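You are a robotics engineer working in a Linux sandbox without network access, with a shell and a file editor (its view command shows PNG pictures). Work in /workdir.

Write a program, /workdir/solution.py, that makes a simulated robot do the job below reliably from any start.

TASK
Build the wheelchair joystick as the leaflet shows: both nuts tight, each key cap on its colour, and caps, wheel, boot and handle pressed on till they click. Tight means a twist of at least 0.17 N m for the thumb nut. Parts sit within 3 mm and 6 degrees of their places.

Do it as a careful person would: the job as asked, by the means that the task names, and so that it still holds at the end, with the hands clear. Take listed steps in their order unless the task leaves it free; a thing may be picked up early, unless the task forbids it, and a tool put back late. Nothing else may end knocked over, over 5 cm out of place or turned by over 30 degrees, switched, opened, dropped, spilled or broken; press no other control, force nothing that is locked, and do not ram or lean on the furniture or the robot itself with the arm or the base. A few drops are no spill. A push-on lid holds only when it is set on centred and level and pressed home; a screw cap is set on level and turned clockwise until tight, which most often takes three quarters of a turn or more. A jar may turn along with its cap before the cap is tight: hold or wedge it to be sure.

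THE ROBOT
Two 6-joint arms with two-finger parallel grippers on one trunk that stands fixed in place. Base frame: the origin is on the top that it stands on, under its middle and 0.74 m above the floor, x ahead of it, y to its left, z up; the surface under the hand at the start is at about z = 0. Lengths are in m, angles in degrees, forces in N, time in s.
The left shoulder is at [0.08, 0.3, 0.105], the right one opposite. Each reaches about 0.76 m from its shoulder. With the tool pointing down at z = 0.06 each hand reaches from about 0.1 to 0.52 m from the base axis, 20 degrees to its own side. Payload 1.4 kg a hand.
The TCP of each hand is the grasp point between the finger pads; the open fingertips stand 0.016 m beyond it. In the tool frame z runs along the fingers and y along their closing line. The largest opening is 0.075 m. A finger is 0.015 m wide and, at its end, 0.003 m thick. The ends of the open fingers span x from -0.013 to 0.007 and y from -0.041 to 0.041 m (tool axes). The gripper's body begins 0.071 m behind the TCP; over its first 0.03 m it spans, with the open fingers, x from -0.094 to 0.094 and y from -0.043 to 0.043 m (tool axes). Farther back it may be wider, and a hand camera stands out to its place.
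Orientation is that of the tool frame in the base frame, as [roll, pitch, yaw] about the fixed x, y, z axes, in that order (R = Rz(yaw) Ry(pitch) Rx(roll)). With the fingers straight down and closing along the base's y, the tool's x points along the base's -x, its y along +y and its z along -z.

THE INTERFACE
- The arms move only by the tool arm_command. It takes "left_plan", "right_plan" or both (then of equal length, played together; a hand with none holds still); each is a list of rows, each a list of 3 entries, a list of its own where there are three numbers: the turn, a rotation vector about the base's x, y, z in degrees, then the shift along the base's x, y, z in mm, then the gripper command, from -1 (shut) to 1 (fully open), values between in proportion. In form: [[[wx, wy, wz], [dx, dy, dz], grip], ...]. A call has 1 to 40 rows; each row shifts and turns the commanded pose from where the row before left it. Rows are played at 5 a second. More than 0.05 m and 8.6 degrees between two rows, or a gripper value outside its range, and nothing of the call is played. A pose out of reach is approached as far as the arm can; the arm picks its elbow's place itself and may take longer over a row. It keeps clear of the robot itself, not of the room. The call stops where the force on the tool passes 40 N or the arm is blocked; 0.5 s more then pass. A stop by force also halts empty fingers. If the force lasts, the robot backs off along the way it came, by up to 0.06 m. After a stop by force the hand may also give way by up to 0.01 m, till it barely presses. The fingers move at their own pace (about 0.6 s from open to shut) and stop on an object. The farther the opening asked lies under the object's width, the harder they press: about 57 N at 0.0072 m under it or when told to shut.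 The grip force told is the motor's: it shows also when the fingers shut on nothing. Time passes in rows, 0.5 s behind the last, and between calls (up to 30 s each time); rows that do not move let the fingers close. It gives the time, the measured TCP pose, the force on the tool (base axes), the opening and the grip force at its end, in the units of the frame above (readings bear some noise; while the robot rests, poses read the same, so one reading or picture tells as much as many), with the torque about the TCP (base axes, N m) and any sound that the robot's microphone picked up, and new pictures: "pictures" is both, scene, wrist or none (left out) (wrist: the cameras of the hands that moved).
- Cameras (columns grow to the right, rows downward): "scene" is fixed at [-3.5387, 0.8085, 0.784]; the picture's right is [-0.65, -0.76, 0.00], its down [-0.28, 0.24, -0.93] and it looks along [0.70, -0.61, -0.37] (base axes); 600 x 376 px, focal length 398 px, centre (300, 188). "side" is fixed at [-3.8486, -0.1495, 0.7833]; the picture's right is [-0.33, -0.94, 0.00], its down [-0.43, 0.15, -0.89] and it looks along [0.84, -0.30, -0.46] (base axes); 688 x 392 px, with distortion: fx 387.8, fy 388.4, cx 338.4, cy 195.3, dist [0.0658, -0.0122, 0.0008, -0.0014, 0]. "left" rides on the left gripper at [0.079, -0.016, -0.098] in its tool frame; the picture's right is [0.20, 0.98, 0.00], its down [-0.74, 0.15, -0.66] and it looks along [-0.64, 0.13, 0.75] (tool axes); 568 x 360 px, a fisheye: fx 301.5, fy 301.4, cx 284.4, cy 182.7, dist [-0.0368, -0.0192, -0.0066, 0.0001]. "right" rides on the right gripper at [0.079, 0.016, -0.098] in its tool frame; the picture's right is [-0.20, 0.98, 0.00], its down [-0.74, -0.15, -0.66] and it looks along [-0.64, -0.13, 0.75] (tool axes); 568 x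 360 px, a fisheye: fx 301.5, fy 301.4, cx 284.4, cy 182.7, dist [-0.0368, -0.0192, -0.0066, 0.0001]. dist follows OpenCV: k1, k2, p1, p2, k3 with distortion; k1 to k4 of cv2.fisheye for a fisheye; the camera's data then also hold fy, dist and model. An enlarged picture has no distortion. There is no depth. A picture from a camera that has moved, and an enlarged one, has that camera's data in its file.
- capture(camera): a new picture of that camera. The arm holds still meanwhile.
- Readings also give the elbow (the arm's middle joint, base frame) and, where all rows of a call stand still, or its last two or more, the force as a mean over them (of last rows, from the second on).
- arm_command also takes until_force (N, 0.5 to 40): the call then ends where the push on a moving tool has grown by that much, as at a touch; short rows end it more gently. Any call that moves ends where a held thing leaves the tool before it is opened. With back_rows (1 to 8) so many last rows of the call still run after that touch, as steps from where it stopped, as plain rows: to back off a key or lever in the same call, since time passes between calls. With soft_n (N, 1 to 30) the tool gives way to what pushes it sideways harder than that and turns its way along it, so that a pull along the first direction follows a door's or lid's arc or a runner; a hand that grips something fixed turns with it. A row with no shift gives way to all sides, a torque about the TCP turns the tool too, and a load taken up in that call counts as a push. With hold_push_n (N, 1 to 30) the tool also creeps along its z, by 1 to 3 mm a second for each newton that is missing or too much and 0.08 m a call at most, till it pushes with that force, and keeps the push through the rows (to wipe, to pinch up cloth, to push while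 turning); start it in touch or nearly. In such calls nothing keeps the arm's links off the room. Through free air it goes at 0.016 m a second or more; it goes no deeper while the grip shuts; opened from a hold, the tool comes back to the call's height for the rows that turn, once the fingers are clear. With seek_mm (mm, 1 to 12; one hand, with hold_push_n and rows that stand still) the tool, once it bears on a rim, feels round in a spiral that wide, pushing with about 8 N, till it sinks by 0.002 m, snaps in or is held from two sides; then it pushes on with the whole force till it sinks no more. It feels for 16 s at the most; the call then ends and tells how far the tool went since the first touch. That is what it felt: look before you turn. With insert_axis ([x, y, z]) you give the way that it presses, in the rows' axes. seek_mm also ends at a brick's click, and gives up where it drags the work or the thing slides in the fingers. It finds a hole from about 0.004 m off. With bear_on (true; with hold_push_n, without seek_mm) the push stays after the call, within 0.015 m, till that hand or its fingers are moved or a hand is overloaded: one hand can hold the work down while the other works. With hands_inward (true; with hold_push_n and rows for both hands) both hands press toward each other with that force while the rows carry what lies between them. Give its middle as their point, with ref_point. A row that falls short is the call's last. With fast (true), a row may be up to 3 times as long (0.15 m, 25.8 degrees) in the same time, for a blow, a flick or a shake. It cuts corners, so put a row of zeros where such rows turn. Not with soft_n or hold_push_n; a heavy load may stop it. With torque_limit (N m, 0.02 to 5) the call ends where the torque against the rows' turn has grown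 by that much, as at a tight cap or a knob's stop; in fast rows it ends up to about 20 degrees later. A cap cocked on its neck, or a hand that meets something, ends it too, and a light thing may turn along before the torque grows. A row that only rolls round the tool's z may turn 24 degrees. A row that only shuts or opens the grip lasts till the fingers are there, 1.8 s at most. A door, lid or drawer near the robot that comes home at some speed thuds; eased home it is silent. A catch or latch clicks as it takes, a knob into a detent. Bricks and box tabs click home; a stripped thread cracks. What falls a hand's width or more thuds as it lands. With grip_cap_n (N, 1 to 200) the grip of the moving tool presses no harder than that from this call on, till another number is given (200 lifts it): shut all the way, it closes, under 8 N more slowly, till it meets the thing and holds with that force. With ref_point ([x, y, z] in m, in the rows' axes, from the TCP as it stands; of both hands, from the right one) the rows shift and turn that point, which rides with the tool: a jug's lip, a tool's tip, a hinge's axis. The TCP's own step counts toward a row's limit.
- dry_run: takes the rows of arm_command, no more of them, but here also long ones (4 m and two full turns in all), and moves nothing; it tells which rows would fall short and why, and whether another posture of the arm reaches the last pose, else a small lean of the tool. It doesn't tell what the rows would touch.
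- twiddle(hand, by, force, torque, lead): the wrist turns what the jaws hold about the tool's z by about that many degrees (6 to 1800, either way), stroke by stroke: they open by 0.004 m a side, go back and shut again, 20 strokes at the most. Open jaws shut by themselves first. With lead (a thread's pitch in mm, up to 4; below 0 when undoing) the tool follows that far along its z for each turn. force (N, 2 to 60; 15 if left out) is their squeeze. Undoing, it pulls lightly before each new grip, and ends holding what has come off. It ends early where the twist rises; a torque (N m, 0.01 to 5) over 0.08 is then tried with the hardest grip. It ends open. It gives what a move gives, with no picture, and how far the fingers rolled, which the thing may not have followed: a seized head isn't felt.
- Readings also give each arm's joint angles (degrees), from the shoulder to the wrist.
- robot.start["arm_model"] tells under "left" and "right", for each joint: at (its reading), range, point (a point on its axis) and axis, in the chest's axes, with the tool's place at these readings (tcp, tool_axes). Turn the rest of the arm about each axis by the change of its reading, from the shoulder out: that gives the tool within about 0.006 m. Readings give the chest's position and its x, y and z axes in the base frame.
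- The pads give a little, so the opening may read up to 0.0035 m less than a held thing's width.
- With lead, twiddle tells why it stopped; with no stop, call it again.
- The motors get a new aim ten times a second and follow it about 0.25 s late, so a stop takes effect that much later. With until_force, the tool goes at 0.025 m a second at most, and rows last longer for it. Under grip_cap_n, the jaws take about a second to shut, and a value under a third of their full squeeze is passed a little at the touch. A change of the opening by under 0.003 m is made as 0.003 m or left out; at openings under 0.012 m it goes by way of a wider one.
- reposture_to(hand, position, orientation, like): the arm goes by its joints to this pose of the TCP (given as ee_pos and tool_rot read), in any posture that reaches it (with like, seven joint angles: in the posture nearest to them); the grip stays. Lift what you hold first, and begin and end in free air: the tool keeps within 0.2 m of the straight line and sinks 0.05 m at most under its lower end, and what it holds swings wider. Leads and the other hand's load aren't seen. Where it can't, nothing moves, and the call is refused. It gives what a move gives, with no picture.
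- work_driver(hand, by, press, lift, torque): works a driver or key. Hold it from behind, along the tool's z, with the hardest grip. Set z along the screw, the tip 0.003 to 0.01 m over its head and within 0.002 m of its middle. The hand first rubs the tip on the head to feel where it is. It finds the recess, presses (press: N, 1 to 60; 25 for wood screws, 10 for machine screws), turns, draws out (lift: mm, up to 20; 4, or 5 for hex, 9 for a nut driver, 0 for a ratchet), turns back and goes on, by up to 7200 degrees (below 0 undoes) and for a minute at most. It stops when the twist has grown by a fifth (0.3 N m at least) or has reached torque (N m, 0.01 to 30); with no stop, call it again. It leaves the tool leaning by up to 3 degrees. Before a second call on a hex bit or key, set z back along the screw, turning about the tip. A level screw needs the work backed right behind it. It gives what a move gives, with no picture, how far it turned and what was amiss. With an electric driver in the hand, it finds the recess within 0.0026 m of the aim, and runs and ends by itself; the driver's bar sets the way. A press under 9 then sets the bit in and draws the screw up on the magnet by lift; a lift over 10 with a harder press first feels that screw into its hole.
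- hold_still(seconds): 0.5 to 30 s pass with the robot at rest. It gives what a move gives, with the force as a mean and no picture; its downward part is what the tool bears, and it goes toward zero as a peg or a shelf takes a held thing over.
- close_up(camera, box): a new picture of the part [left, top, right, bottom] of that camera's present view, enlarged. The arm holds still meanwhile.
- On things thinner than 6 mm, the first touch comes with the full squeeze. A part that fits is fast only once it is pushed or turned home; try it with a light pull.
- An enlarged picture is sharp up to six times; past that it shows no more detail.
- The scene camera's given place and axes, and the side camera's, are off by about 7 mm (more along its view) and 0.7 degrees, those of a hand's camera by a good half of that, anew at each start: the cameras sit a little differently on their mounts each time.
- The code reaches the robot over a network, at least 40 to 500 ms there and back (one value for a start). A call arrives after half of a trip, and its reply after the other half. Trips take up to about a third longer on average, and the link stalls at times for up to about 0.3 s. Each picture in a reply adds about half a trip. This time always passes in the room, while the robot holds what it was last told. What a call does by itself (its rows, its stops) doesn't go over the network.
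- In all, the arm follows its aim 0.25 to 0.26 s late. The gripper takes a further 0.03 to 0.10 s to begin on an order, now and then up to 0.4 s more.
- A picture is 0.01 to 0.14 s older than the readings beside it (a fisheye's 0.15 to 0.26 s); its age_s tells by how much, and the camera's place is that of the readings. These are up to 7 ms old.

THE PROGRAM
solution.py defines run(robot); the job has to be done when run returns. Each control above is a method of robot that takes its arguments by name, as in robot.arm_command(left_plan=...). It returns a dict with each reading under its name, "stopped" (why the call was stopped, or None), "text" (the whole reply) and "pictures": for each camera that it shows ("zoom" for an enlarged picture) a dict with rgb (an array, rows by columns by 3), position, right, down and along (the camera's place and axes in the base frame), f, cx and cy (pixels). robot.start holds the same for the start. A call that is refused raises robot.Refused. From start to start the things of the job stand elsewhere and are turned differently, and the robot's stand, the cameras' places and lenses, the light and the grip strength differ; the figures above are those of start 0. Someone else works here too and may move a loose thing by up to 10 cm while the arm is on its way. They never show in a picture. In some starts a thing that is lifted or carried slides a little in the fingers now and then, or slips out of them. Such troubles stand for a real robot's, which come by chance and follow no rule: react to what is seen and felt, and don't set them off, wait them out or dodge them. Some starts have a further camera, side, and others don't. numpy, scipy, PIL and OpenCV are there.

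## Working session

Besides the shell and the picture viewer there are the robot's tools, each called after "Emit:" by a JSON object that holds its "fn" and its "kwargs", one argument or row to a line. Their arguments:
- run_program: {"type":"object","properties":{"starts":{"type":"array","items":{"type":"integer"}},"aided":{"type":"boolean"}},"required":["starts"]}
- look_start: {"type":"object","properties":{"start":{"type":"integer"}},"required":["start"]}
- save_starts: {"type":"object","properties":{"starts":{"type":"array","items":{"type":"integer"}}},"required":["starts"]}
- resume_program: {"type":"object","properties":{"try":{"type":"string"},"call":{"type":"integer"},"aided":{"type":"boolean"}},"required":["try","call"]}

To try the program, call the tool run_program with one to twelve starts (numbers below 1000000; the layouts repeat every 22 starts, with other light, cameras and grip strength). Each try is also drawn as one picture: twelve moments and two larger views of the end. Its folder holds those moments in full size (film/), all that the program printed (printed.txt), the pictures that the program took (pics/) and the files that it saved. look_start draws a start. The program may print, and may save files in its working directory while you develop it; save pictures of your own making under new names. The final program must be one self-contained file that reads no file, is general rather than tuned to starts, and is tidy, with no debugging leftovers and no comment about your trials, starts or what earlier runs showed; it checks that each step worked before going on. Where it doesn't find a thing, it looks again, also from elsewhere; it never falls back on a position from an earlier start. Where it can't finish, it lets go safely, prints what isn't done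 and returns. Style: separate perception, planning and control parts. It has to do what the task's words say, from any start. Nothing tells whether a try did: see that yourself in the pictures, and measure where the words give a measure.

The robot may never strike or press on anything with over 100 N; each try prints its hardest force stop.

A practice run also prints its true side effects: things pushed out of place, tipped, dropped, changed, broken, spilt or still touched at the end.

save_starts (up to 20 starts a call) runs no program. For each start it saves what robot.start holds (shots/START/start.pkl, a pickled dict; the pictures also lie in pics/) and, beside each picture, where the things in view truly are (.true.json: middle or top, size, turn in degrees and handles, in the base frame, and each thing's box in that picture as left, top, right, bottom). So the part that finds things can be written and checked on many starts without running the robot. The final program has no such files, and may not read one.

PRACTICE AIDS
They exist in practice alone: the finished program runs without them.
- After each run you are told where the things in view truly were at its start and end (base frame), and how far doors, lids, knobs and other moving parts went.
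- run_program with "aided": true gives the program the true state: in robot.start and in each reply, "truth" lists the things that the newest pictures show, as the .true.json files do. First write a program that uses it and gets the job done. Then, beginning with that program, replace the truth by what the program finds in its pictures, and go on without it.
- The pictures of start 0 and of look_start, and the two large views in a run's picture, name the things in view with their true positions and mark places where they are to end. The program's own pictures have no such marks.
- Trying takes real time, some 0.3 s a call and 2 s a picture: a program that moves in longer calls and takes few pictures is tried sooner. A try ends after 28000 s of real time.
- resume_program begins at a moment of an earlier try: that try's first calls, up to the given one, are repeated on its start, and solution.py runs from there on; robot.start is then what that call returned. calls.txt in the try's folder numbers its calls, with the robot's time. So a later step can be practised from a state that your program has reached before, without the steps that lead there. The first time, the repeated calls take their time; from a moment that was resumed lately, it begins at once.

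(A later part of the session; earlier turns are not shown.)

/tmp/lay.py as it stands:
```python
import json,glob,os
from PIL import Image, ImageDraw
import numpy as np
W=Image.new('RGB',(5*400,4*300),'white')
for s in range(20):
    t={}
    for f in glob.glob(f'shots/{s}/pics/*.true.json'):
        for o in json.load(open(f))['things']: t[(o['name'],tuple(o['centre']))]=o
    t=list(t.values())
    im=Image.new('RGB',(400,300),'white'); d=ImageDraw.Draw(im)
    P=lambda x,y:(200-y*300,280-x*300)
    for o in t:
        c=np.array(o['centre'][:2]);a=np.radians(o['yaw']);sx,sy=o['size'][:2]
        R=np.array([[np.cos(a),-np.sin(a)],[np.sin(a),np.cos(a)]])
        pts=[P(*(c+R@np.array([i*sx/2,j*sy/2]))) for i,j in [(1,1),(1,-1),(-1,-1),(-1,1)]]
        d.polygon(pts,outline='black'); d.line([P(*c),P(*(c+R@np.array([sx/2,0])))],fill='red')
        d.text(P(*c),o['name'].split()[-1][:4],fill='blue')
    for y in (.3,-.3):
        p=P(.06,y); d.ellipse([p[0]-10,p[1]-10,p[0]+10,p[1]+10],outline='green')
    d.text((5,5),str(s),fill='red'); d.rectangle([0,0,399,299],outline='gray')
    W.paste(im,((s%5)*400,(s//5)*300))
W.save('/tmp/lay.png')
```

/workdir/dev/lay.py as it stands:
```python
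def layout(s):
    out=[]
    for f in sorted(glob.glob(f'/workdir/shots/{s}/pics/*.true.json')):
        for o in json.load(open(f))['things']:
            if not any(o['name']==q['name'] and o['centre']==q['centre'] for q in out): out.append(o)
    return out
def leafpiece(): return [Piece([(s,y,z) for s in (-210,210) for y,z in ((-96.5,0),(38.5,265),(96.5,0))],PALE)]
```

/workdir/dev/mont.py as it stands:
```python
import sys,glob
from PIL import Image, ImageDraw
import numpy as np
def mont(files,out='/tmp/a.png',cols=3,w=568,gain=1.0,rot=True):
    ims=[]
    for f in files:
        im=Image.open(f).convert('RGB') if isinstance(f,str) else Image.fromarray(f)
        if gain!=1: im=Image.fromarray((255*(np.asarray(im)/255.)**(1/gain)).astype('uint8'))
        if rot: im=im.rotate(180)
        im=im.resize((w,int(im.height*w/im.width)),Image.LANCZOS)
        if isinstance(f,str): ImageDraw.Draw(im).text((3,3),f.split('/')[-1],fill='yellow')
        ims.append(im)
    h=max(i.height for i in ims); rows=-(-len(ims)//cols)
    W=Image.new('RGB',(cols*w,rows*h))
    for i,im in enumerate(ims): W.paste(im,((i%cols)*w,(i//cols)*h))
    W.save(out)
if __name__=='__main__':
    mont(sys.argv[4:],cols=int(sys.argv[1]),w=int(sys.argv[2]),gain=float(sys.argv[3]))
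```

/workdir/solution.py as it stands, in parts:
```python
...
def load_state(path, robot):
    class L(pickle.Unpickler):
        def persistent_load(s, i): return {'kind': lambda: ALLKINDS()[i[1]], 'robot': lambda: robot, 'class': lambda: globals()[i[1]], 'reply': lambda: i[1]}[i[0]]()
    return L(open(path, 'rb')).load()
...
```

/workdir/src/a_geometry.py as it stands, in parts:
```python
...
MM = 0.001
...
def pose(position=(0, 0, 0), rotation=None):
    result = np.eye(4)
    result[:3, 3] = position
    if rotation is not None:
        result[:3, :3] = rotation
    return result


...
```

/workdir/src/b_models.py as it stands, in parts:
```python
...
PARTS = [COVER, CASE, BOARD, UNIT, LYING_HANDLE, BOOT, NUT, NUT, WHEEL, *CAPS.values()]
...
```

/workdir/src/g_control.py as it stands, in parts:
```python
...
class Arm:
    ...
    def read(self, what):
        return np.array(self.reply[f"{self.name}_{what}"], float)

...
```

```bash
cd /workdir && grep -B3 -A3 "stop=stopped" runs/027_start18/log.txt | cut -c1-330; cat > dev/t_state.py <<'E'
exec(open('/workdir/dev/env.py').read()); exec(open('/workdir/dev/lay.py').read())
for d in sorted(glob.glob('/workdir/runs/027_*')):
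    job=load_state(glob.glob(d+'/state_*.pkl')[0],None); s=int(d.split('start')[1]); lay=layout(s)
    tr=[np.array(o['centre']) for o in lay]
    errs=np.array([min((t.middle-c for c in tr),key=np.linalg.norm) for t in job.world.things])/MM
    print(s,len(job.world.things),[k.name for k in PARTS if not any(t.kind is k for t in job.world.things)],np.median(errs,0),np.sort(np.linalg.norm((errs-np.median(errs,0))[:,:2],axis=1)).round(0), 'z',np.array([t.pose[2,3] for t in job.world.things]).std()/MM)
E
python3 dev/t_state.py
```

```text
[1] right reply t=3.0 z=140.0 lag=[ 0.    0.21 -0.2   1.14 -0.6   0.01] F=[1.5 0.8 0.8] Tz=[-0.02  0.   -0.03] w=75 gf=0.0 stop=None {'head pan, tilt': [15.2, 64.2]}
[2] dry every row is in reach
[3] right reply t=6.3 z=161.1 lag=[ -1.03  -9.13  92.47 223.59  84.1   21.55] F=[-1.   0.7 -0.3] Tz=[ 0.03 -0.03  0.03] w=75 gf=0.1 stop=stopped in row 11 (right hand): the arm was blocked (forearm on something outside); the commanded pose is now the measured one {'the right forearm leant on something, up to 30 N': '', 'head pan
[4] dry every row is in reach
[5] right reply t=8.4 z=162.2 lag=[ -0.09  -7.54  87.62 203.85  45.35  22.72] F=[ 1.1 -0.2  0.1] Tz=[ 0.03 -0.03  0.05] w=75 gf=0.1 stop=stopped in row 5 (right hand): the arm was blocked (forearm on something outside); the commanded pose is now the measured one {'the right forearm leant on something, up to 25 N': '', 'head pan,
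[6] dry every row is in reach
[7] right reply t=10.4 z=172.0 lag=[ 18.87  13.33  40.71 149.31  84.81 -48.28] F=[ 1.4 -0.1  2.1] Tz=[0.06 0.08 0.02] w=75 gf=0.1 stop=stopped in row 5 (right hand): the arm was blocked; the commanded pose is now the measured one {'the right forearm leant on something, up to 30 N': '', 'head pan, tilt': [15.2, 64.2], 'stops so f
[8] dry every row is in reach
[9] right reply t=12.5 z=168.5 lag=[ 15.24  -5.92 -26.31  59.26 169.67  31.93] F=[2.7 1.8 2.1] Tz=[-0.14 -0.03  0.07] w=75 gf=0.1 stop=stopped in row 6 (right hand): the arm was blocked (forearm on something outside); the commanded pose is now the measured one {'the right forearm leant on something, up to 45 N': '', 'head pan, t
[10] dry every row is in reach
[11] right reply t=14.6 z=163.5 lag=[  9.46  -5.3   -7.92  68.07 104.87  27.65] F=[ 2.1  4.2 -2.8] Tz=[-0.02  0.   -0.01] w=75 gf=0.0 stop=stopped in row 5 (right hand): the arm was blocked (forearm on something outside); the commanded pose is now the measured one {'the right forearm leant on something, up to 45 N': '', 'head pa
[12] dry every row is in reach
[13] right reply t=16.3 z=161.4 lag=[ 7.16 -4.39 -4.68 72.79 60.16 25.9 ] F=[-0.4  0.7 -0.3] Tz=[0.03 0.01 0.05] w=75 gf=0.0 stop=stopped in row 4 (right hand): the arm was blocked (forearm on something outside); the commanded pose is now the measured one {'the right forearm leant on something, up to 28 N': '', 'head pan, tilt':
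[14] dry every row is in reach
[15] right reply t=19.3 z=135.4 lag=[-0.01 -0.09 -0.08 -0.04 -0.5   0.38] F=[0.6 0.7 0.6] Tz=[ 0.    0.03 -0.02] w=75 gf=0.1 stop=None {'the right forearm leant on something, up to 8 N': '', 'head pan, tilt': [15.2, 64.2], 'hardest press of base, trunk or arm so far': '44 N', 'stops so far': 6}
[17] dry every row is in reach
[18] right reply t=21.5 z=154.6 lag=[ -3.8    3.2   26.02 -39.43  12.9   14.55] F=[ 0.3 -0.1  0.1] Tz=[ 0.02  0.   -0.02] w=75 gf=0.0 stop=stopped in row 5 (right hand): the arm was blocked (forearm on something outside); the commanded pose is now the measured one {'the right forearm leant on something, up to 19 N': '', 'head pa
[19] dry every row is in reach
[20] right reply t=24.6 z=145.0 lag=[-0.91 -0.79  0.66  0.15 -0.29  5.02] F=[-0.5  0.6  2.1] Tz=[ 0.04 -0.01  0.04] w=75 gf=0.0 stop=None {'the right forearm leant on something, up to 9 N': '', 'head pan, tilt': [15.2, 64.2], 'hardest press of base, trunk or arm so far': '44 N', 'stops so far': 7}
[22] dry every row is in reach
[23] right reply t=28.4 z=218.4 lag=[ 0.07  0.43  0.45 -0.25 -0.17 -1.58] F=[-0.9 -0.1 -0.9] Tz=[-0.01  0.01  0.02] w=75 gf=0.0 stop=None {'the right forearm leant on something, up to 12 N': '', 'head pan, tilt': [15.2, 64.2], 'hardest press of base, trunk or arm so far': '44 N', 'stops so far': 7}
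[25] dry every row is in reach
[26] right reply t=31.2 z=213.7 lag=[-16.93   5.36  28.23 -82.01  58.03  77.56] F=[-0.8  0.7  0. ] Tz=[ 0.04  0.03 -0.01] w=75 gf=0.0 stop=stopped in row 8 (right hand): the force on the tool passed its limit at 40 N (the readings are from after the stop); the commanded pose is now the measured one {'head pan, tilt': [15.2, 64.2
[27] dry every row is in reach
[28] right reply t=33.6 z=191.3 lag=[ -4.43  -1.99   9.52 -12.54  40.89  56.02] F=[ 0.2  3.6 -2.3] Tz=[0.19 0.02 0.02] w=75 gf=0.2 stop=stopped in row 8 (right hand): the arm was blocked (forearm on something outside); the commanded pose is now the measured one {'the right forearm leant on something, up to 46 N': '', 'head pan, 
[29] dry every row is in reach
[30] right reply t=35.8 z=178.1 lag=[-9.01 -9.19  8.11 38.61  6.81 44.1 ] F=[0.7 1.7 0.1] Tz=[-0.02 -0.05  0.02] w=75 gf=0.2 stop=stopped in row 7 (right hand): the arm was blocked (forearm on something outside); the commanded pose is now the measured one {'the right forearm leant on something, up to 41 N': '', 'head pan, tilt':
[31] dry every row is in reach
[32] right reply t=37.4 z=171.9 lag=[ -7.56  -7.11   6.87  66.95 -19.74  37.99] F=[-1.2  0.5  0. ] Tz=[-0.01 -0.01  0.02] w=75 gf=0.0 stop=stopped in row 4 (right hand): the arm was blocked; the commanded pose is now the measured one {'the right forearm leant on something, up to 27 N': '', 'head pan, tilt': [15.2, 64.2], 'hardes
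[33] dry every row is in reach
[34] right reply t=41.0 z=139.8 lag=[ 0.15  0.24 -0.    0.25 -0.81 -0.25] F=[ 0.6 -0.8  0.3] Tz=[-0.01  0.01  0.06] w=75 gf=0.1 stop=None {'head pan, tilt': [15.2, 64.2], 'hardest press of base, trunk or arm so far': '46 N', 'stops so far': '11, the hardest at 40 N'}
[36] dry every row is in reach
1 12 [] [-8.71 -8.19 -0.3 ] [  1.   1.   2.   2.   3.   5.   5.   6.   7.   7. 104. 160.] z 0.23082369860055296
12 12 [] [-1.62 -7.49 -0.05] [ 2.  2.  4.  4.  4.  8.  8.  8.  8.  8.  8. 11.] z 0.14946377163224958
14 12 [] [-15.09  -5.24   0.06] [2. 2. 2. 3. 3. 3. 4. 6. 6. 6. 6. 8.] z 0.26431499153610066
15 11 ['speed wheel'] [-10.41  -2.04  -0.11] [  0.   1.   1.   1.   1.   2.   2.   2.   6.  53. 120.] z 0.23205154072683443
16 12 [] [-11.58  -1.98  -0.13] [  1.   1.   1.   1.   2.   2.   2.   3.   3.   7. 108. 121.] z 0.23343458281262763
18 12 [] [13.45 -8.96 -0.03] [ 1.  1.  2.  2.  3.  3.  3.  5.  5.  5.  6. 10.] z 0.17756870010526044
2 12 [] [-20.95  -4.93  -0.06] [ 1.  1.  1.  2.  2.  3.  5.  5.  6.  7.  8. 11.] z 0.313295375312421
3 12 [] [-3.51  5.25  0.09] [  0.   1.   1.   1.   1.   2.   3.   4.   4.   4. 160. 241.] z 0.24062370353218865
4 12 [] [-14.07  -5.53   0.01] [1. 1. 1. 3. 4. 4. 5. 5. 5. 6. 7. 8.] z 0.20465382119634554
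6 12 [] [-7.62  3.74 -0.13] [  0.   0.   1.   1.   1.   1.   1.   2.   2.   5. 152. 180.] z 0.2766951556951093
```

```bash
cd /workdir && ls && wc -l src/*.py dev/*.py && cat build.py && ls runs | tail -30
```

```text
build.py
dev
pics
runs
shots
solution.py
src
src_bak3
start0
   174 src/a_geometry.py
   112 src/b_arm_model.py
   195 src/b_models.py
   191 src/c_pictures.py
   173 src/d_calibration.py
   202 src/e_finding.py
    86 src/e_world.py
   170 src/f_planning.py
   109 src/f_planning2.py
   123 src/g_control.py
    67 src/h_job.py
    56 dev/ba0.py
    48 dev/ba1.py
     6 dev/col.py
    17 dev/env.py
    74 dev/harness.py
     7 dev/lay.py
    87 dev/lib0.py
    10 dev/m0.py
    24 dev/m_case.py
    31 dev/m_fing.py
    33 dev/m_parts.py
    20 dev/m_round.py
    12 dev/m_round2.py
    34 dev/meas.py
    18 dev/mont.py
    16 dev/p007.py
    17 dev/plot.py
    14 dev/sv.py
    38 dev/t_acc.py
    29 dev/t_cal.py
    37 dev/t_find.py
     9 dev/t_grasp.py
    11 dev/t_lay.py
     6 dev/t_state.py
     9 dev/txt.py
    16 dev/x1.py
    46 dev/x2.py
    11 dev/x3.py
    13 dev/x4.py
    17 dev/x5.py
    11 dev/x6.py
    20 dev/x7.py
     2 dev/x_survey.py
    78 dev/xlib.py
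  2479 total
import glob,sys,re
src=''.join(open(f).read() for f in sorted(glob.glob('/workdir/src/*.py')))
if sys.argv[1]=='final':
    out=''.join(l for l in src.splitlines(True) if '# DEBUG' not in l).rstrip()+'\n'
else:
    out='import os\nos.environ["OMP_NUM_THREADS"]=os.environ["OPENBLAS_NUM_THREADS"]="1"\n'+src+open('/workdir/dev/harness.py').read()+open(sys.argv[1]).read()
open('/workdir/solution.py','w').write(out); compile(out,'solution.py','exec')
010_start0
010_start17
010_start7
010_start9
011_start0
012_start0
013_start0
014_start0
015_start0
016_start0
017_start0
018_start0
019_start0
020_start0
021_start0
022_start0
023_start0
024_start0
025_start0
026_start0
027_start1
027_start12
027_start14
027_start15
027_start16
027_start18
027_start2
027_start3
027_start4
027_start6
```

```bash
cd /workdir && cat src/a_geometry.py src/b_arm_model.py src/b_models.py
```

```text
"""Builds the wheelchair joystick with two arms and their hand cameras.

The file has five parts: geometry, part models, perception, planning and control; the job itself comes last.
Poses are 4 x 4 matrices and lengths are in metres; only the part drawings are in millimetres.
"""
import copy
import functools
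import itertools

import cv2
import numpy as np
from scipy import sparse
from scipy.linalg import block_diag
from scipy.ndimage import gaussian_filter1d
from scipy.sparse.csgraph import connected_components
from scipy.spatial import ConvexHull
from scipy.spatial.transform import Rotation

MM = 0.001
DEG = np.pi / 180


class Setback(Exception):
    """A step did not work; the caller may look again and retry."""


# ======================================================================================================================
# Geometry
# ======================================================================================================================

def pose(position=(0, 0, 0), rotation=None):
    result = np.eye(4)
    result[:3, 3] = position
    if rotation is not None:
        result[:3, :3] = rotation
    return result


def turn(vector):
    return cv2.Rodrigues(np.asarray(vector, float))[0]


def turn_vector(rotation):
    return Rotation.from_matrix(rotation[:3, :3]).as_rotvec()


def shift(x=0.0, y=0.0, z=0.0):
    return pose((x, y, z))


def about(axis, degrees):
    return pose(rotation=turn(np.eye(3)["xyz".index(axis)] * degrees * DEG))


def flat_pose(x, y, yaw=0.0, z=0.0):
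    return shift(x, y, z) @ about("z", yaw)


def inverse(frame):
    return pose(-frame[:3, 3] @ frame[:3, :3], frame[:3, :3].T)


def apply(frame, points):
    return np.asarray(points) @ frame[:3, :3].T + frame[:3, 3]


def nudge(frame, step):
    """The frame turned by step[:3] about its own origin and shifted by step[3:], both in the outer axes."""
    return pose(frame[:3, 3] + step[3:], turn(step[:3]) @ frame[:3, :3])


def step_between(start, end):
    return np.r_[turn_vector(end[:3, :3] @ start[:3, :3].T), end[:3, 3] - start[:3, 3]]


def distance(one, other):
    return float(np.linalg.norm(one[:2, 3] - other[:2, 3]))


def yaw_of(frame):
    return np.arctan2(frame[1, 0], frame[0, 0]) / DEG


def levelled(frame):
    return flat_pose(*frame[:2, 3], yaw_of(frame), frame[2, 3])


def tilt_of(frame):
    return np.arccos(np.clip(frame[2, 2], -1, 1)) / DEG


def wrap(degrees, period=360):
    return (degrees + period / 2) % period - period / 2


def unit(vectors):
    return vectors / np.maximum(np.linalg.norm(vectors, axis=-1, keepdims=True), 1e-12)


def square_up(matrix):
    u, _, v = np.linalg.svd(matrix)
    return u @ v


def cross_matrices(vectors):
    return np.cross(np.eye(3), vectors[..., None, :])


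def carried(offset):
    """Turns a step of a frame into the step of another that rides with it at an offset."""
    return np.block([[np.eye(3), np.zeros((3, 3))], [-cross_matrices(np.asarray(offset)), np.eye(3)]])


class Piece:
    """A convex piece of a thing, drawn in millimetres. Its outline is looked for in pictures if it is traced."""

    def __init__(self, points, colour, traced=True):
        self.points = np.asarray(points, float) * MM
        self.colour, self.traced = colour, traced
        hull = ConvexHull(self.points)
        self.planes, face = np.unique(hull.equations.round(7), axis=0, return_inverse=True)
        edges = [(*np.delete(corners, k), face[i], face[j])
                 for i, (corners, neighbours) in enumerate(zip(hull.simplices, hull.neighbors))
                 for k, j in enumerate(neighbours) if i < j and face[i] != face[j]]
        self.edges = np.array(edges)
        self.centre = (self.points.min(0) + self.points.max(0)) / 2
        self.radius = np.linalg.norm(self.points - self.centre, axis=1).max()

    def outline(self, eye):
        """The two ends of every edge on the outline as seen from the eye."""
        facing = self.planes[:, :3] @ eye + self.planes[:, 3] > 0
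        edges = self.edges[facing[self.edges[:, 2]] != facing[self.edges[:, 3]]]
        return self.points[edges[:, 0]], self.points[edges[:, 1]]

    def hit(self, eye, rays):
        """How far each unit ray from the eye goes till it meets the piece; infinite where it misses."""
        depth = np.full(len(rays), np.inf)
        offset = self.centre - eye
        near = np.flatnonzero(offset @ offset - (rays @ offset) ** 2 < self.radius ** 2)
        if len(near):
            slope = rays[near] @ self.planes[:, :3].T
            reach = -(self.planes[:, :3] @ eye + self.planes[:, 3]) / np.where(slope == 0, 1e-12, slope)
            enter = np.where(slope < 0, reach, -np.inf).max(1)
            leave = np.where(slope >= 0, reach, np.inf).min(1)
            depth[near] = np.where((enter < leave) & (enter > 0), enter, np.inf)
        return depth

    def gap(self, points):
        """A lower bound on each point's distance from the piece; negative inside."""
        return (points @ self.planes[:, :3].T + self.planes[:, 3]).max(1)


def lathe(profile, x=0.0, y=0.0, sides=32):
    """The corners of a round body, from (radius, height) pairs."""
    angles = np.arange(sides) * 2 * np.pi / sides
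    return [(x + r * np.cos(a), y + r * np.sin(a), z) for r, z in profile for a in angles]


def slab(length, width, corner, levels, x=0.0, y=0.0):
    """The corners of a box with rounded upright edges, from (inset, height) pairs."""
    points = []
    for (inset, z), quarter in itertools.product(levels, range(4)):
        sx, sy = [(1, 1), (-1, 1), (-1, -1), (1, -1)][quarter]
        radius = max(corner - inset, 0.0)
        for a in (quarter + np.linspace(0, 1, 6 if corner > 2 else 3)) * np.pi / 2:
            points.append((x + sx * (length / 2 - inset - radius) + radius * np.cos(a),
                           y + sy * (width / 2 - inset - radius) + radius * np.sin(a), z))
    return points


def block(length, width, bottom, top, x=0.0, y=0.0):
    return [(x + i * length / 2, y + j * width / 2, z) for i in (-1, 1) for j in (-1, 1) for z in (bottom, top)]


DOWN = pose(rotation=np.diag([-1.0, 1.0, -1.0]))


class Linkage:
    """An arm's joints: base turn, shoulder, elbow, wrist pitch, wrist sway and roll, all in radians."""

    def __init__(self, model, chest):
        point, axis = np.array(model["point"]) + chest, np.array(model["axis"])
        tool = pose(np.array(model["tcp"]) + chest, square_up(np.array(model["tool_axes"]).T))
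        self.base = np.array([point[0, 0], point[0, 1], point[1, 2]])
        self.shoulder = np.linalg.norm(point[1] - self.base)
        self.upper, self.fore = np.linalg.norm(point[3] - point[1]), np.linalg.norm(point[4] - point[3])
        self.crank = (model["at"][1] + model["at"][3]) * DEG - np.arccos((point[4, 2] - point[3, 2]) / self.fore)
        along = unit(np.cross(axis[4], axis[5]))
        drop = along * ((point[5] - point[4]) @ along)
        self.drop = np.linalg.norm(drop)
        self.wrist = apply(inverse(tool), point[4] + drop) * (1, 0, 1)
        limits = np.array(model["range"])[[0, 1, 3, 4, 5, 6]]
        limits[0] = np.sort(limits[0] * np.sign(axis[0, 2]))
        limits[4] -= 90
        self.limits = limits * DEG

    def joints(self, angles):
        """The tool's pose, and a point on and the direction of each joint's axis."""
        heading = turn((0, 0, angles[0]))
        pitches = np.cumsum(angles[1:4]) - (0, self.crank, 0)
        links = np.c_[np.sin(pitches), np.zeros(3), np.cos(pitches)] * [[self.upper], [self.fore], [self.drop]]
        points = self.base + np.cumsum(np.r_[[(0, 0, 0), (self.shoulder, 0, 0)], links, [(0, 0, 0)]], 0) @ heading.T
        pitched = heading @ turn((0, pitches[2] - np.pi, 0))
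        rotation = pitched @ turn((angles[4], 0, 0)) @ DOWN[:3, :3] @ turn((0, 0, angles[5]))
        axes = np.array([(0, 0, 1), heading[:, 1], heading[:, 1], heading[:, 1], pitched[:, 0], rotation[:, 2]])
        return pose(points[5] - rotation @ self.wrist, rotation), points, axes

    def tool(self, angles):
        return self.joints(angles)[0]

    def angles(self, tool):
        """The joint angles for a tool pose, or None if it is too far away. Joint limits are not heeded."""
        wrist = apply(tool, self.wrist) - self.base
        heading = np.arctan2(wrist[1], wrist[0])
        local = turn((0, 0, -heading)) @ tool[:3, :3]
        sway, pitch = np.arcsin(np.clip(local[1, 2], -1, 1)), np.arctan2(-local[0, 2], -local[2, 2])
        roll = np.arctan2(local[1, 0], local[1, 1])
        out = np.hypot(wrist[0], wrist[1]) - self.shoulder + self.drop * np.sin(pitch)
        up = wrist[2] + self.drop * np.cos(pitch)
        cosine = (out ** 2 + up ** 2 - self.upper ** 2 - self.fore ** 2) / (2 * self.upper * self.fore)
        if abs(cosine) > 0.995:
            return None
        bend = np.arccos(cosine)
        shoulder = np.arctan2(out, up) - np.arctan2(self.fore * np.sin(bend), self.upper + self.fore * cosine)
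        return np.array([heading, shoulder, bend + self.crank, pitch + np.pi - shoulder - bend - self.crank, sway, roll])

    def loads(self, angles):
        """A rough measure of the weight that each joint bears, in N m."""
        tool, points, axes = self.joints(angles)
        centres = np.r_[(points[1:4] + points[2:5]) / 2, [apply(tool, (-0.035, 0, -0.12))]]
        weights = np.array([12.0, 9.0, 6.0, 9.0])[:, None] * (0, 0, -1)
        return np.array([axis @ np.cross(centres[first:] - point, weights[first:]).sum(0)
                         for point, axis, first in zip(points, axes, (0, 0, 1, 2, 3, 3))])


class Calibration:
    """How an arm truly stands for given motor readings: joint offsets, sag, the lean of its foot, the camera's seat."""

    GIVE = 1 / np.array([80.0, 80.0, 80.0, 10.0, 10.0, 10.0])
    SAG = np.array([0.0, 0.05, 0.15, 0.6, 1.1, 0.0]) * DEG
    SPREAD = np.r_[np.full(6, 2.5 * DEG), np.array([0.001, 0.08, 0.12, 0.4, 0.6, 0.001]) * DEG,
                   np.repeat([0.3 * DEG, 1.5 * MM], 3)]
    SHARED_SPREAD = np.r_[np.zeros(12), 1.5 * DEG, 1.5 * DEG, 0, 0, 0, 5 * MM]

    def __init__(self, linkage, mount):
        self.linkage = linkage
        self.told_mount = self.mount = self.seen_mount = mount
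        self.mount_information = np.diag(np.repeat([0.4 * DEG, 4 * MM], 3) ** -2)
        self.values, self.foot = np.zeros(18), np.eye(4)
        self.table_colour = None

    def adjust(self, step):
        self.values, self.mount = self.values + step[:18], nudge(self.mount, step[18:])
        self.foot = nudge(np.eye(4), self.values[12:])

    def error(self, angles):
        return self.values[:6] + (self.SAG + self.values[6:12]) * self.linkage.loads(angles)

    def true_tool(self, angles):
        return self.foot @ self.linkage.tool(angles + self.error(angles))

    def motor_angles(self, tool):
        """The motor angles that bring the true tool to a pose, or None."""
        angles = self.linkage.angles(inverse(self.foot) @ tool)
        return None if angles is None else angles - self.error(angles - self.values[:6])

    def pushing(self, angles, push):
        """The motor angles to aim for so that the tool stays where it is and presses straight down with a force."""
        tool, points, axes = self.linkage.joints(angles)
        return angles - push * np.cross(axes, tool[:3, 3] - points)[:, 2] * (self.GIVE + self.SAG + self.values[6:12])

    def angles_of(self, picture):
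        return self.linkage.angles(picture.told @ inverse(self.told_mount))

    def place(self, picture):
        picture.camera = self.true_tool(self.angles_of(picture)) @ self.mount

    def camera_slopes(self, angles, play):
        """The camera's pose, and how it moves with the values and with its seat."""
        tool, points, axes = self.linkage.joints(angles + self.error(angles) + play)
        camera = tool @ self.mount
        joints = np.c_[axes, np.cross(axes, camera[:3, 3] - points)].T
        return self.foot @ camera, np.c_[joints, joints * self.linkage.loads(angles), carried(camera[:3, 3]),
                                         np.kron(np.eye(2), tool[:3, :3])]


# ======================================================================================================================
# Part models. Colours are relative to the table top's.
# ======================================================================================================================

TABLE = np.ones(3)
DARK = np.array([0.27, 0.30, 0.36])
BLACK = np.array([0.21, 0.22, 0.26])
SHELL = np.array([0.32, 0.36, 0.46])
PANEL = np.array([0.72, 0.80, 0.99])
PALE = np.array([0.95, 1.03, 1.24])
STEEL = np.array([1.05, 1.12, 1.32])
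BRASS = np.array([0.85, 0.66, 0.20])
BLUE = np.array([0.28, 0.52, 1.10])
ORANGE = np.array([1.15, 0.63, 0.25])
RED = np.array([0.88, 0.28, 0.29])
YELLOW = np.array([1.10, 0.98, 0.26])
GREEN = np.array([0.30, 0.68, 0.40])
LACQUER = np.array([0.22, 0.50, 0.32])
OPEN = 75 * MM
FULL_GRIP = 200


@functools.lru_cache(maxsize=40)
def hand_model(opening):
    """The fingers and the gripper's body in the tool frame, for an opening in millimetres."""
    def level(z, back, front_thickness, back_thickness):
        face = 1.33 * (16 - z) / 50
        return [(back, face, z), (6, face, z), (6, front_thickness, z), (back, back_thickness, z)]

    tip = level(15.7, -5.3, 1.9, 1.5) + [(5.4, 1.6, 16)] + level(14.7, -6.3, 2.7, 2.5)
    levels = [tip, level(-10, -29.8, 7, 4.5), level(-25, -44, 13.3, 8), level(-46, -68, 22.7, 12),
              level(-72, -94, 24, 20)]
    pieces = [Piece([(x, side * (y + opening / 2), z) for x, y, z in levels[k] + levels[k + 1]], DARK, k < 3)
              for side in (-1, 1) for k in range(4)]
    return pieces + [Piece(block(104, 88, -130, -66, x=-42), DARK, False)]


def hand_points(opening):
    """Points along the hand's lower edges and under its body and camera, for checking clearance."""
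    levels = np.array([(16, -6, 3), (-10, -30, 7), (-25, -44, 13.5), (-46, -68, 23), (-68, -94, 24)])
    heights = np.arange(16, -69, -6.0)
    back, thickness = (np.interp(-heights, -levels[:, 0], levels[:, k]) for k in (1, 2))
    fingers = [(x, side * (opening / MM / 2 + y), z) for z, b, t in zip(heights, back, thickness)
               for x, y in ((6, 0), (6, t), (b, 0), (b, 0.7 * t), (b / 2 + 3, t)) for side in (-1, 1)]
    body = itertools.product(np.linspace(-94, 12, 9), np.linspace(-56, 56, 9), (-70,))
    camera = itertools.product(np.linspace(30, 100, 6), np.linspace(-38, 38, 7), (-72,))
    return np.array(fingers + list(body) + list(camera)) * MM


class Grip:
    """Where the fingers take a part, in millimetres: their tips' height, the width, and the hand's possible yaws."""

    def __init__(self, tips, width, yaws, x=0.0, y=0.0, force=FULL_GRIP):
        self.tips = np.array([x, y, tips]) * MM
        self.width, self.yaws, self.force = width * MM, yaws, force

    def tool(self, yaw, lean=0.0):
        """The tool's pose in the part's frame. It leans about the closing line, toward the fins if positive."""
        rise = 6 * MM * (np.cos(lean * DEG) + abs(np.sin(lean * DEG)))
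        return pose(self.tips + (0, 0, rise)) @ about("z", yaw) @ about("y", -lean) @ DOWN @ shift(z=-10 * MM)


class Kind:
    """A kind of part. Its frame lies in the middle of its underside.

    period is the yaw after which it repeats, and level the height in millimetres at which it is looked for.
    """

    def __init__(self, name, pieces, period, grips, level):
        self.name, self.pieces, self.period, self.grips, self.level = name, pieces, period, grips, level * MM
        self.corners = np.concatenate([piece.points for piece in pieces])
        self.low, self.high = self.corners.min(0), self.corners.max(0)
        self.long = self.high[0] > 0.06
        self.upright, self.rest = self, np.eye(4)
        self.box = np.array(list(itertools.product(*zip(self.low, self.high))))
        self.skin = np.array(list(itertools.product(
            *(np.linspace(a, b, 2 + int((b - a) / (12 * MM))) for a, b in zip(self.low[:2], self.high[:2])),
            (self.low[2], self.high[2]))))


def tipped(kind, rest, grips, level):
    """A kind as it lies on its side; rest is the upright kind's frame in the new one."""
    pieces = [Piece(apply(rest, piece.points) / MM, piece.colour, piece.traced) for piece in kind.pieces]
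    result = Kind("lying " + kind.name, pieces, 360, grips, level)
    result.upright, result.rest = kind, rest
    return result


def disc(radius, z, x=0.0, y=0.0):
    return lathe([(radius, z - 0.02), (radius, z)], x, y)


def peg(radius, bottom, top, chamfer, x=0.0, y=0.0):
    return lathe([(radius, bottom), (radius, top - chamfer), (radius - chamfer, top)], x, y)


ANY_YAW = tuple(range(0, 360, 15))
STUDS = (-76.9, 76.9)
KEYS = {"green": (GREEN, -18), "yellow": (YELLOW, 0), "red": (RED, 18)}

CASE_SHELL = np.array(slab(180, 56, 7.9, [(3.1, 0), (0.4, 2.8), (0, 33.2), (0.75, 34)]))

CASE = Kind("case", [
    Piece(CASE_SHELL[CASE_SHELL[:, 2] < 3], DARK),
    *(Piece(CASE_SHELL[CASE_SHELL[:, 0] * side > 0], DARK) for side in (-1, 1)),
    *(Piece(CASE_SHELL[CASE_SHELL[:, 1] * side > 24.5], DARK) for side in (-1, 1)),
    *(Piece(lathe([(6.5, 3), (6.5, 34)], x, sides=12), DARK, False) for x in STUDS),
    Piece([(-90 - z, y, x + 17.5) for x, y, z in lathe([(4.8, -1), (4.8, 11.8)], sides=16)], BLACK),
    *(Piece(peg(3, 34.5, 55, 0.8, x), STEEL) for x in STUDS),
], 360, [Grip(12, 56, (0, 180), x) for x in (0, -25, 25, -45, 45)], 15)

BOARD = Kind("circuit board", [
    Piece(block(58, 42, 0, 1.6), LACQUER),
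    Piece(slab(17.8, 17.8, 0.7, [(0, 1.6), (0, 19.2), (0.5, 19.7)], y=-1.9), BLACK),
    *(Piece(peg(3.4, 1.6, 10.7, 0.4, x, -12), STEEL) for x in (-21, 21)),
    *(Piece(disc(2.6, 1.65, x, 13), 0.7 * TABLE, False) for x in (-21, 21)),
], 360, [Grip(7, 18, (0, 180, 90, 270), y=-2)], 2)

UNIT = Kind("stick unit", [
    Piece(slab(32, 32, 0.6, [(0, 0), (0, 22.8), (0.4, 23.2)]), BLUE),
    Piece(lathe([(11, 23.2), (10.2, 25.2), (8.2, 27), (5, 28.2)]), BLACK),
    Piece(peg(5, 28.2, 85.6, 1), np.array([0.95, 0.98, 1.08])),
], 90, [Grip(58, 10, ANY_YAW)], 15)

COVER = Kind("cover", [
    Piece(slab(180, 56, 8.1, [(0, 0), (0, 9.3), (0.6, 9.9)]), SHELL),
    Piece(block(64, 52, 9.9, 9.95, x=-30), PANEL),
    *(Piece(disc(8.3, 10, -12, y), colour) for colour, y in KEYS.values()),
    *(Piece(peg(3, 10, 15.8, 1, -12, y), PALE) for _, y in KEYS.values()),
    Piece(peg(3, 10, 18.8, 1.3, -43), PANEL),
    Piece(lathe([(16.3, 9.9), (16.3, 15)], 30), SHELL),
], 360, [Grip(2.5, 56, (0, 180), x) for x in (0, -20, 20, -40, 40)], 9)

NUT = Kind("thumb nut", [
    Piece(lathe([(10.3, 3.4), (10.8, 3.9), (10.8, 12.5), (10.3, 13)]), BRASS),
    Piece(disc(3.27, 13.05), np.array([0.4, 0.2, 0.05])),
    Piece(lathe([(7, 0), (7, 3.4)]), 0.6 * BRASS, False),
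], 0, [Grip(4, 21.5, ANY_YAW)], 9)

CAPS = {name: Kind(name + " cap", [Piece(lathe([(6.8, 0), (7.1, 0.3), (7.1, 10.9), (5.9, 12.2)]), colour)], 0,
                   [Grip(4, 14, ANY_YAW)], 9) for name, (colour, _) in KEYS.items()}

WHEEL = Kind("speed wheel", [Piece(peg(10.8, 0, 16, 1.3), PALE)], 0, [Grip(4.5, 21.5, ANY_YAW)], 9)

BOOT = Kind("rubber boot", [
    Piece(lathe([(20.5, 0), (20.5, 8.4), (16, 11)]), BLACK),
    Piece(lathe([(16.3, 10.5), (18.4, 12.6), (13.4, 15.2)]), BLACK),
    Piece(lathe([(13.5, 15), (15.5, 17), (10.5, 19.7)]), BLACK),
    Piece(lathe([(10, 20), (11.9, 22), (6.3, 26)]), BLACK),
], 0, [Grip(3.5, 41, ANY_YAW, force=10)], 9)

HANDLE = Kind("handle", [
    Piece(lathe([(10.2, 0), (10, 16)]), ORANGE),
    Piece(lathe([(10, 16), (15, 29), (16, 39), (12.6, 46.7), (5.6, 50)]), ORANGE),
], 0, [Grip(27, 32, ANY_YAW)], 15)
LYING_HANDLE = tipped(HANDLE, shift(z=14.5 * MM) @ about("y", 79.5) @ shift(z=-25 * MM), [Grip(8, 32, (0, 180), 12)], 15)

PARTS = [COVER, CASE, BOARD, UNIT, LYING_HANDLE, BOOT, NUT, NUT, WHEEL, *CAPS.values()]

RESTING = {kind: [kind] for kind in (CASE, BOARD, UNIT, COVER, NUT, WHEEL, BOOT, *CAPS.values())}
RESTING[HANDLE] = [LYING_HANDLE, HANDLE]


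class Step:
    """A step of the leaflet: a part, the part that bears it, its seat there, and how it is made fast.

    heights, in millimetres over the seat: where the part is clear of all, where its fit begins, and where it rests.
    The hand takes the given yaw in the host's frame. A spigot is a pin, in the seat's frame, that the part goes over.
    """

    def __init__(self, kind, host, seat, heights, fastening=None, yaw=0, spigot=None):
        self.kind, self.host, self.fastening, self.yaw, self.spigot = kind, host, fastening, yaw, spigot
        self.seat = pose(np.array(seat) * MM)
        self.clear, self.mouth, self.rest = np.array(heights) * MM


def stick_over(seat):
    return UNIT, [Piece(peg(5, 36 - seat, 55.6 - seat, 1), UNIT.pieces[-1].colour)]


STEPS = [
    Step(BOARD, CASE, (-31, 0, 8), (47, 7, 0)),
    Step(UNIT, CASE, (30, 0, 4), (51, 8, 0)),
    Step(COVER, CASE, (0, 0, 34), (56, 21, 0)),
    *(Step(NUT, COVER, (x, 0, 9.9), (14, 11, 5.5), "screw", spigot=(CASE, [Piece(peg(3, 0, 11.1, 0.8), STEEL)]))
      for x in STUDS),
    *(Step(CAPS[name], COVER, (-12, y, 9.9), (13, 6, 1), "press", 90) for name, (_, y) in KEYS.items()),
    Step(WHEEL, COVER, (-43, 0, 9.9), (16, 9, 1.5), "press"),
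    Step(BOOT, COVER, (30, 0, 9.9), (46, 22, 5), "press", spigot=stick_over(9.9)),
    Step(HANDLE, COVER, (30, 0, 37), (19, 19, 2), "press", spigot=stick_over(37)),
]

LEAFLET_WIDTH, LEAFLET_LEAN = 0.42, 26.8
```

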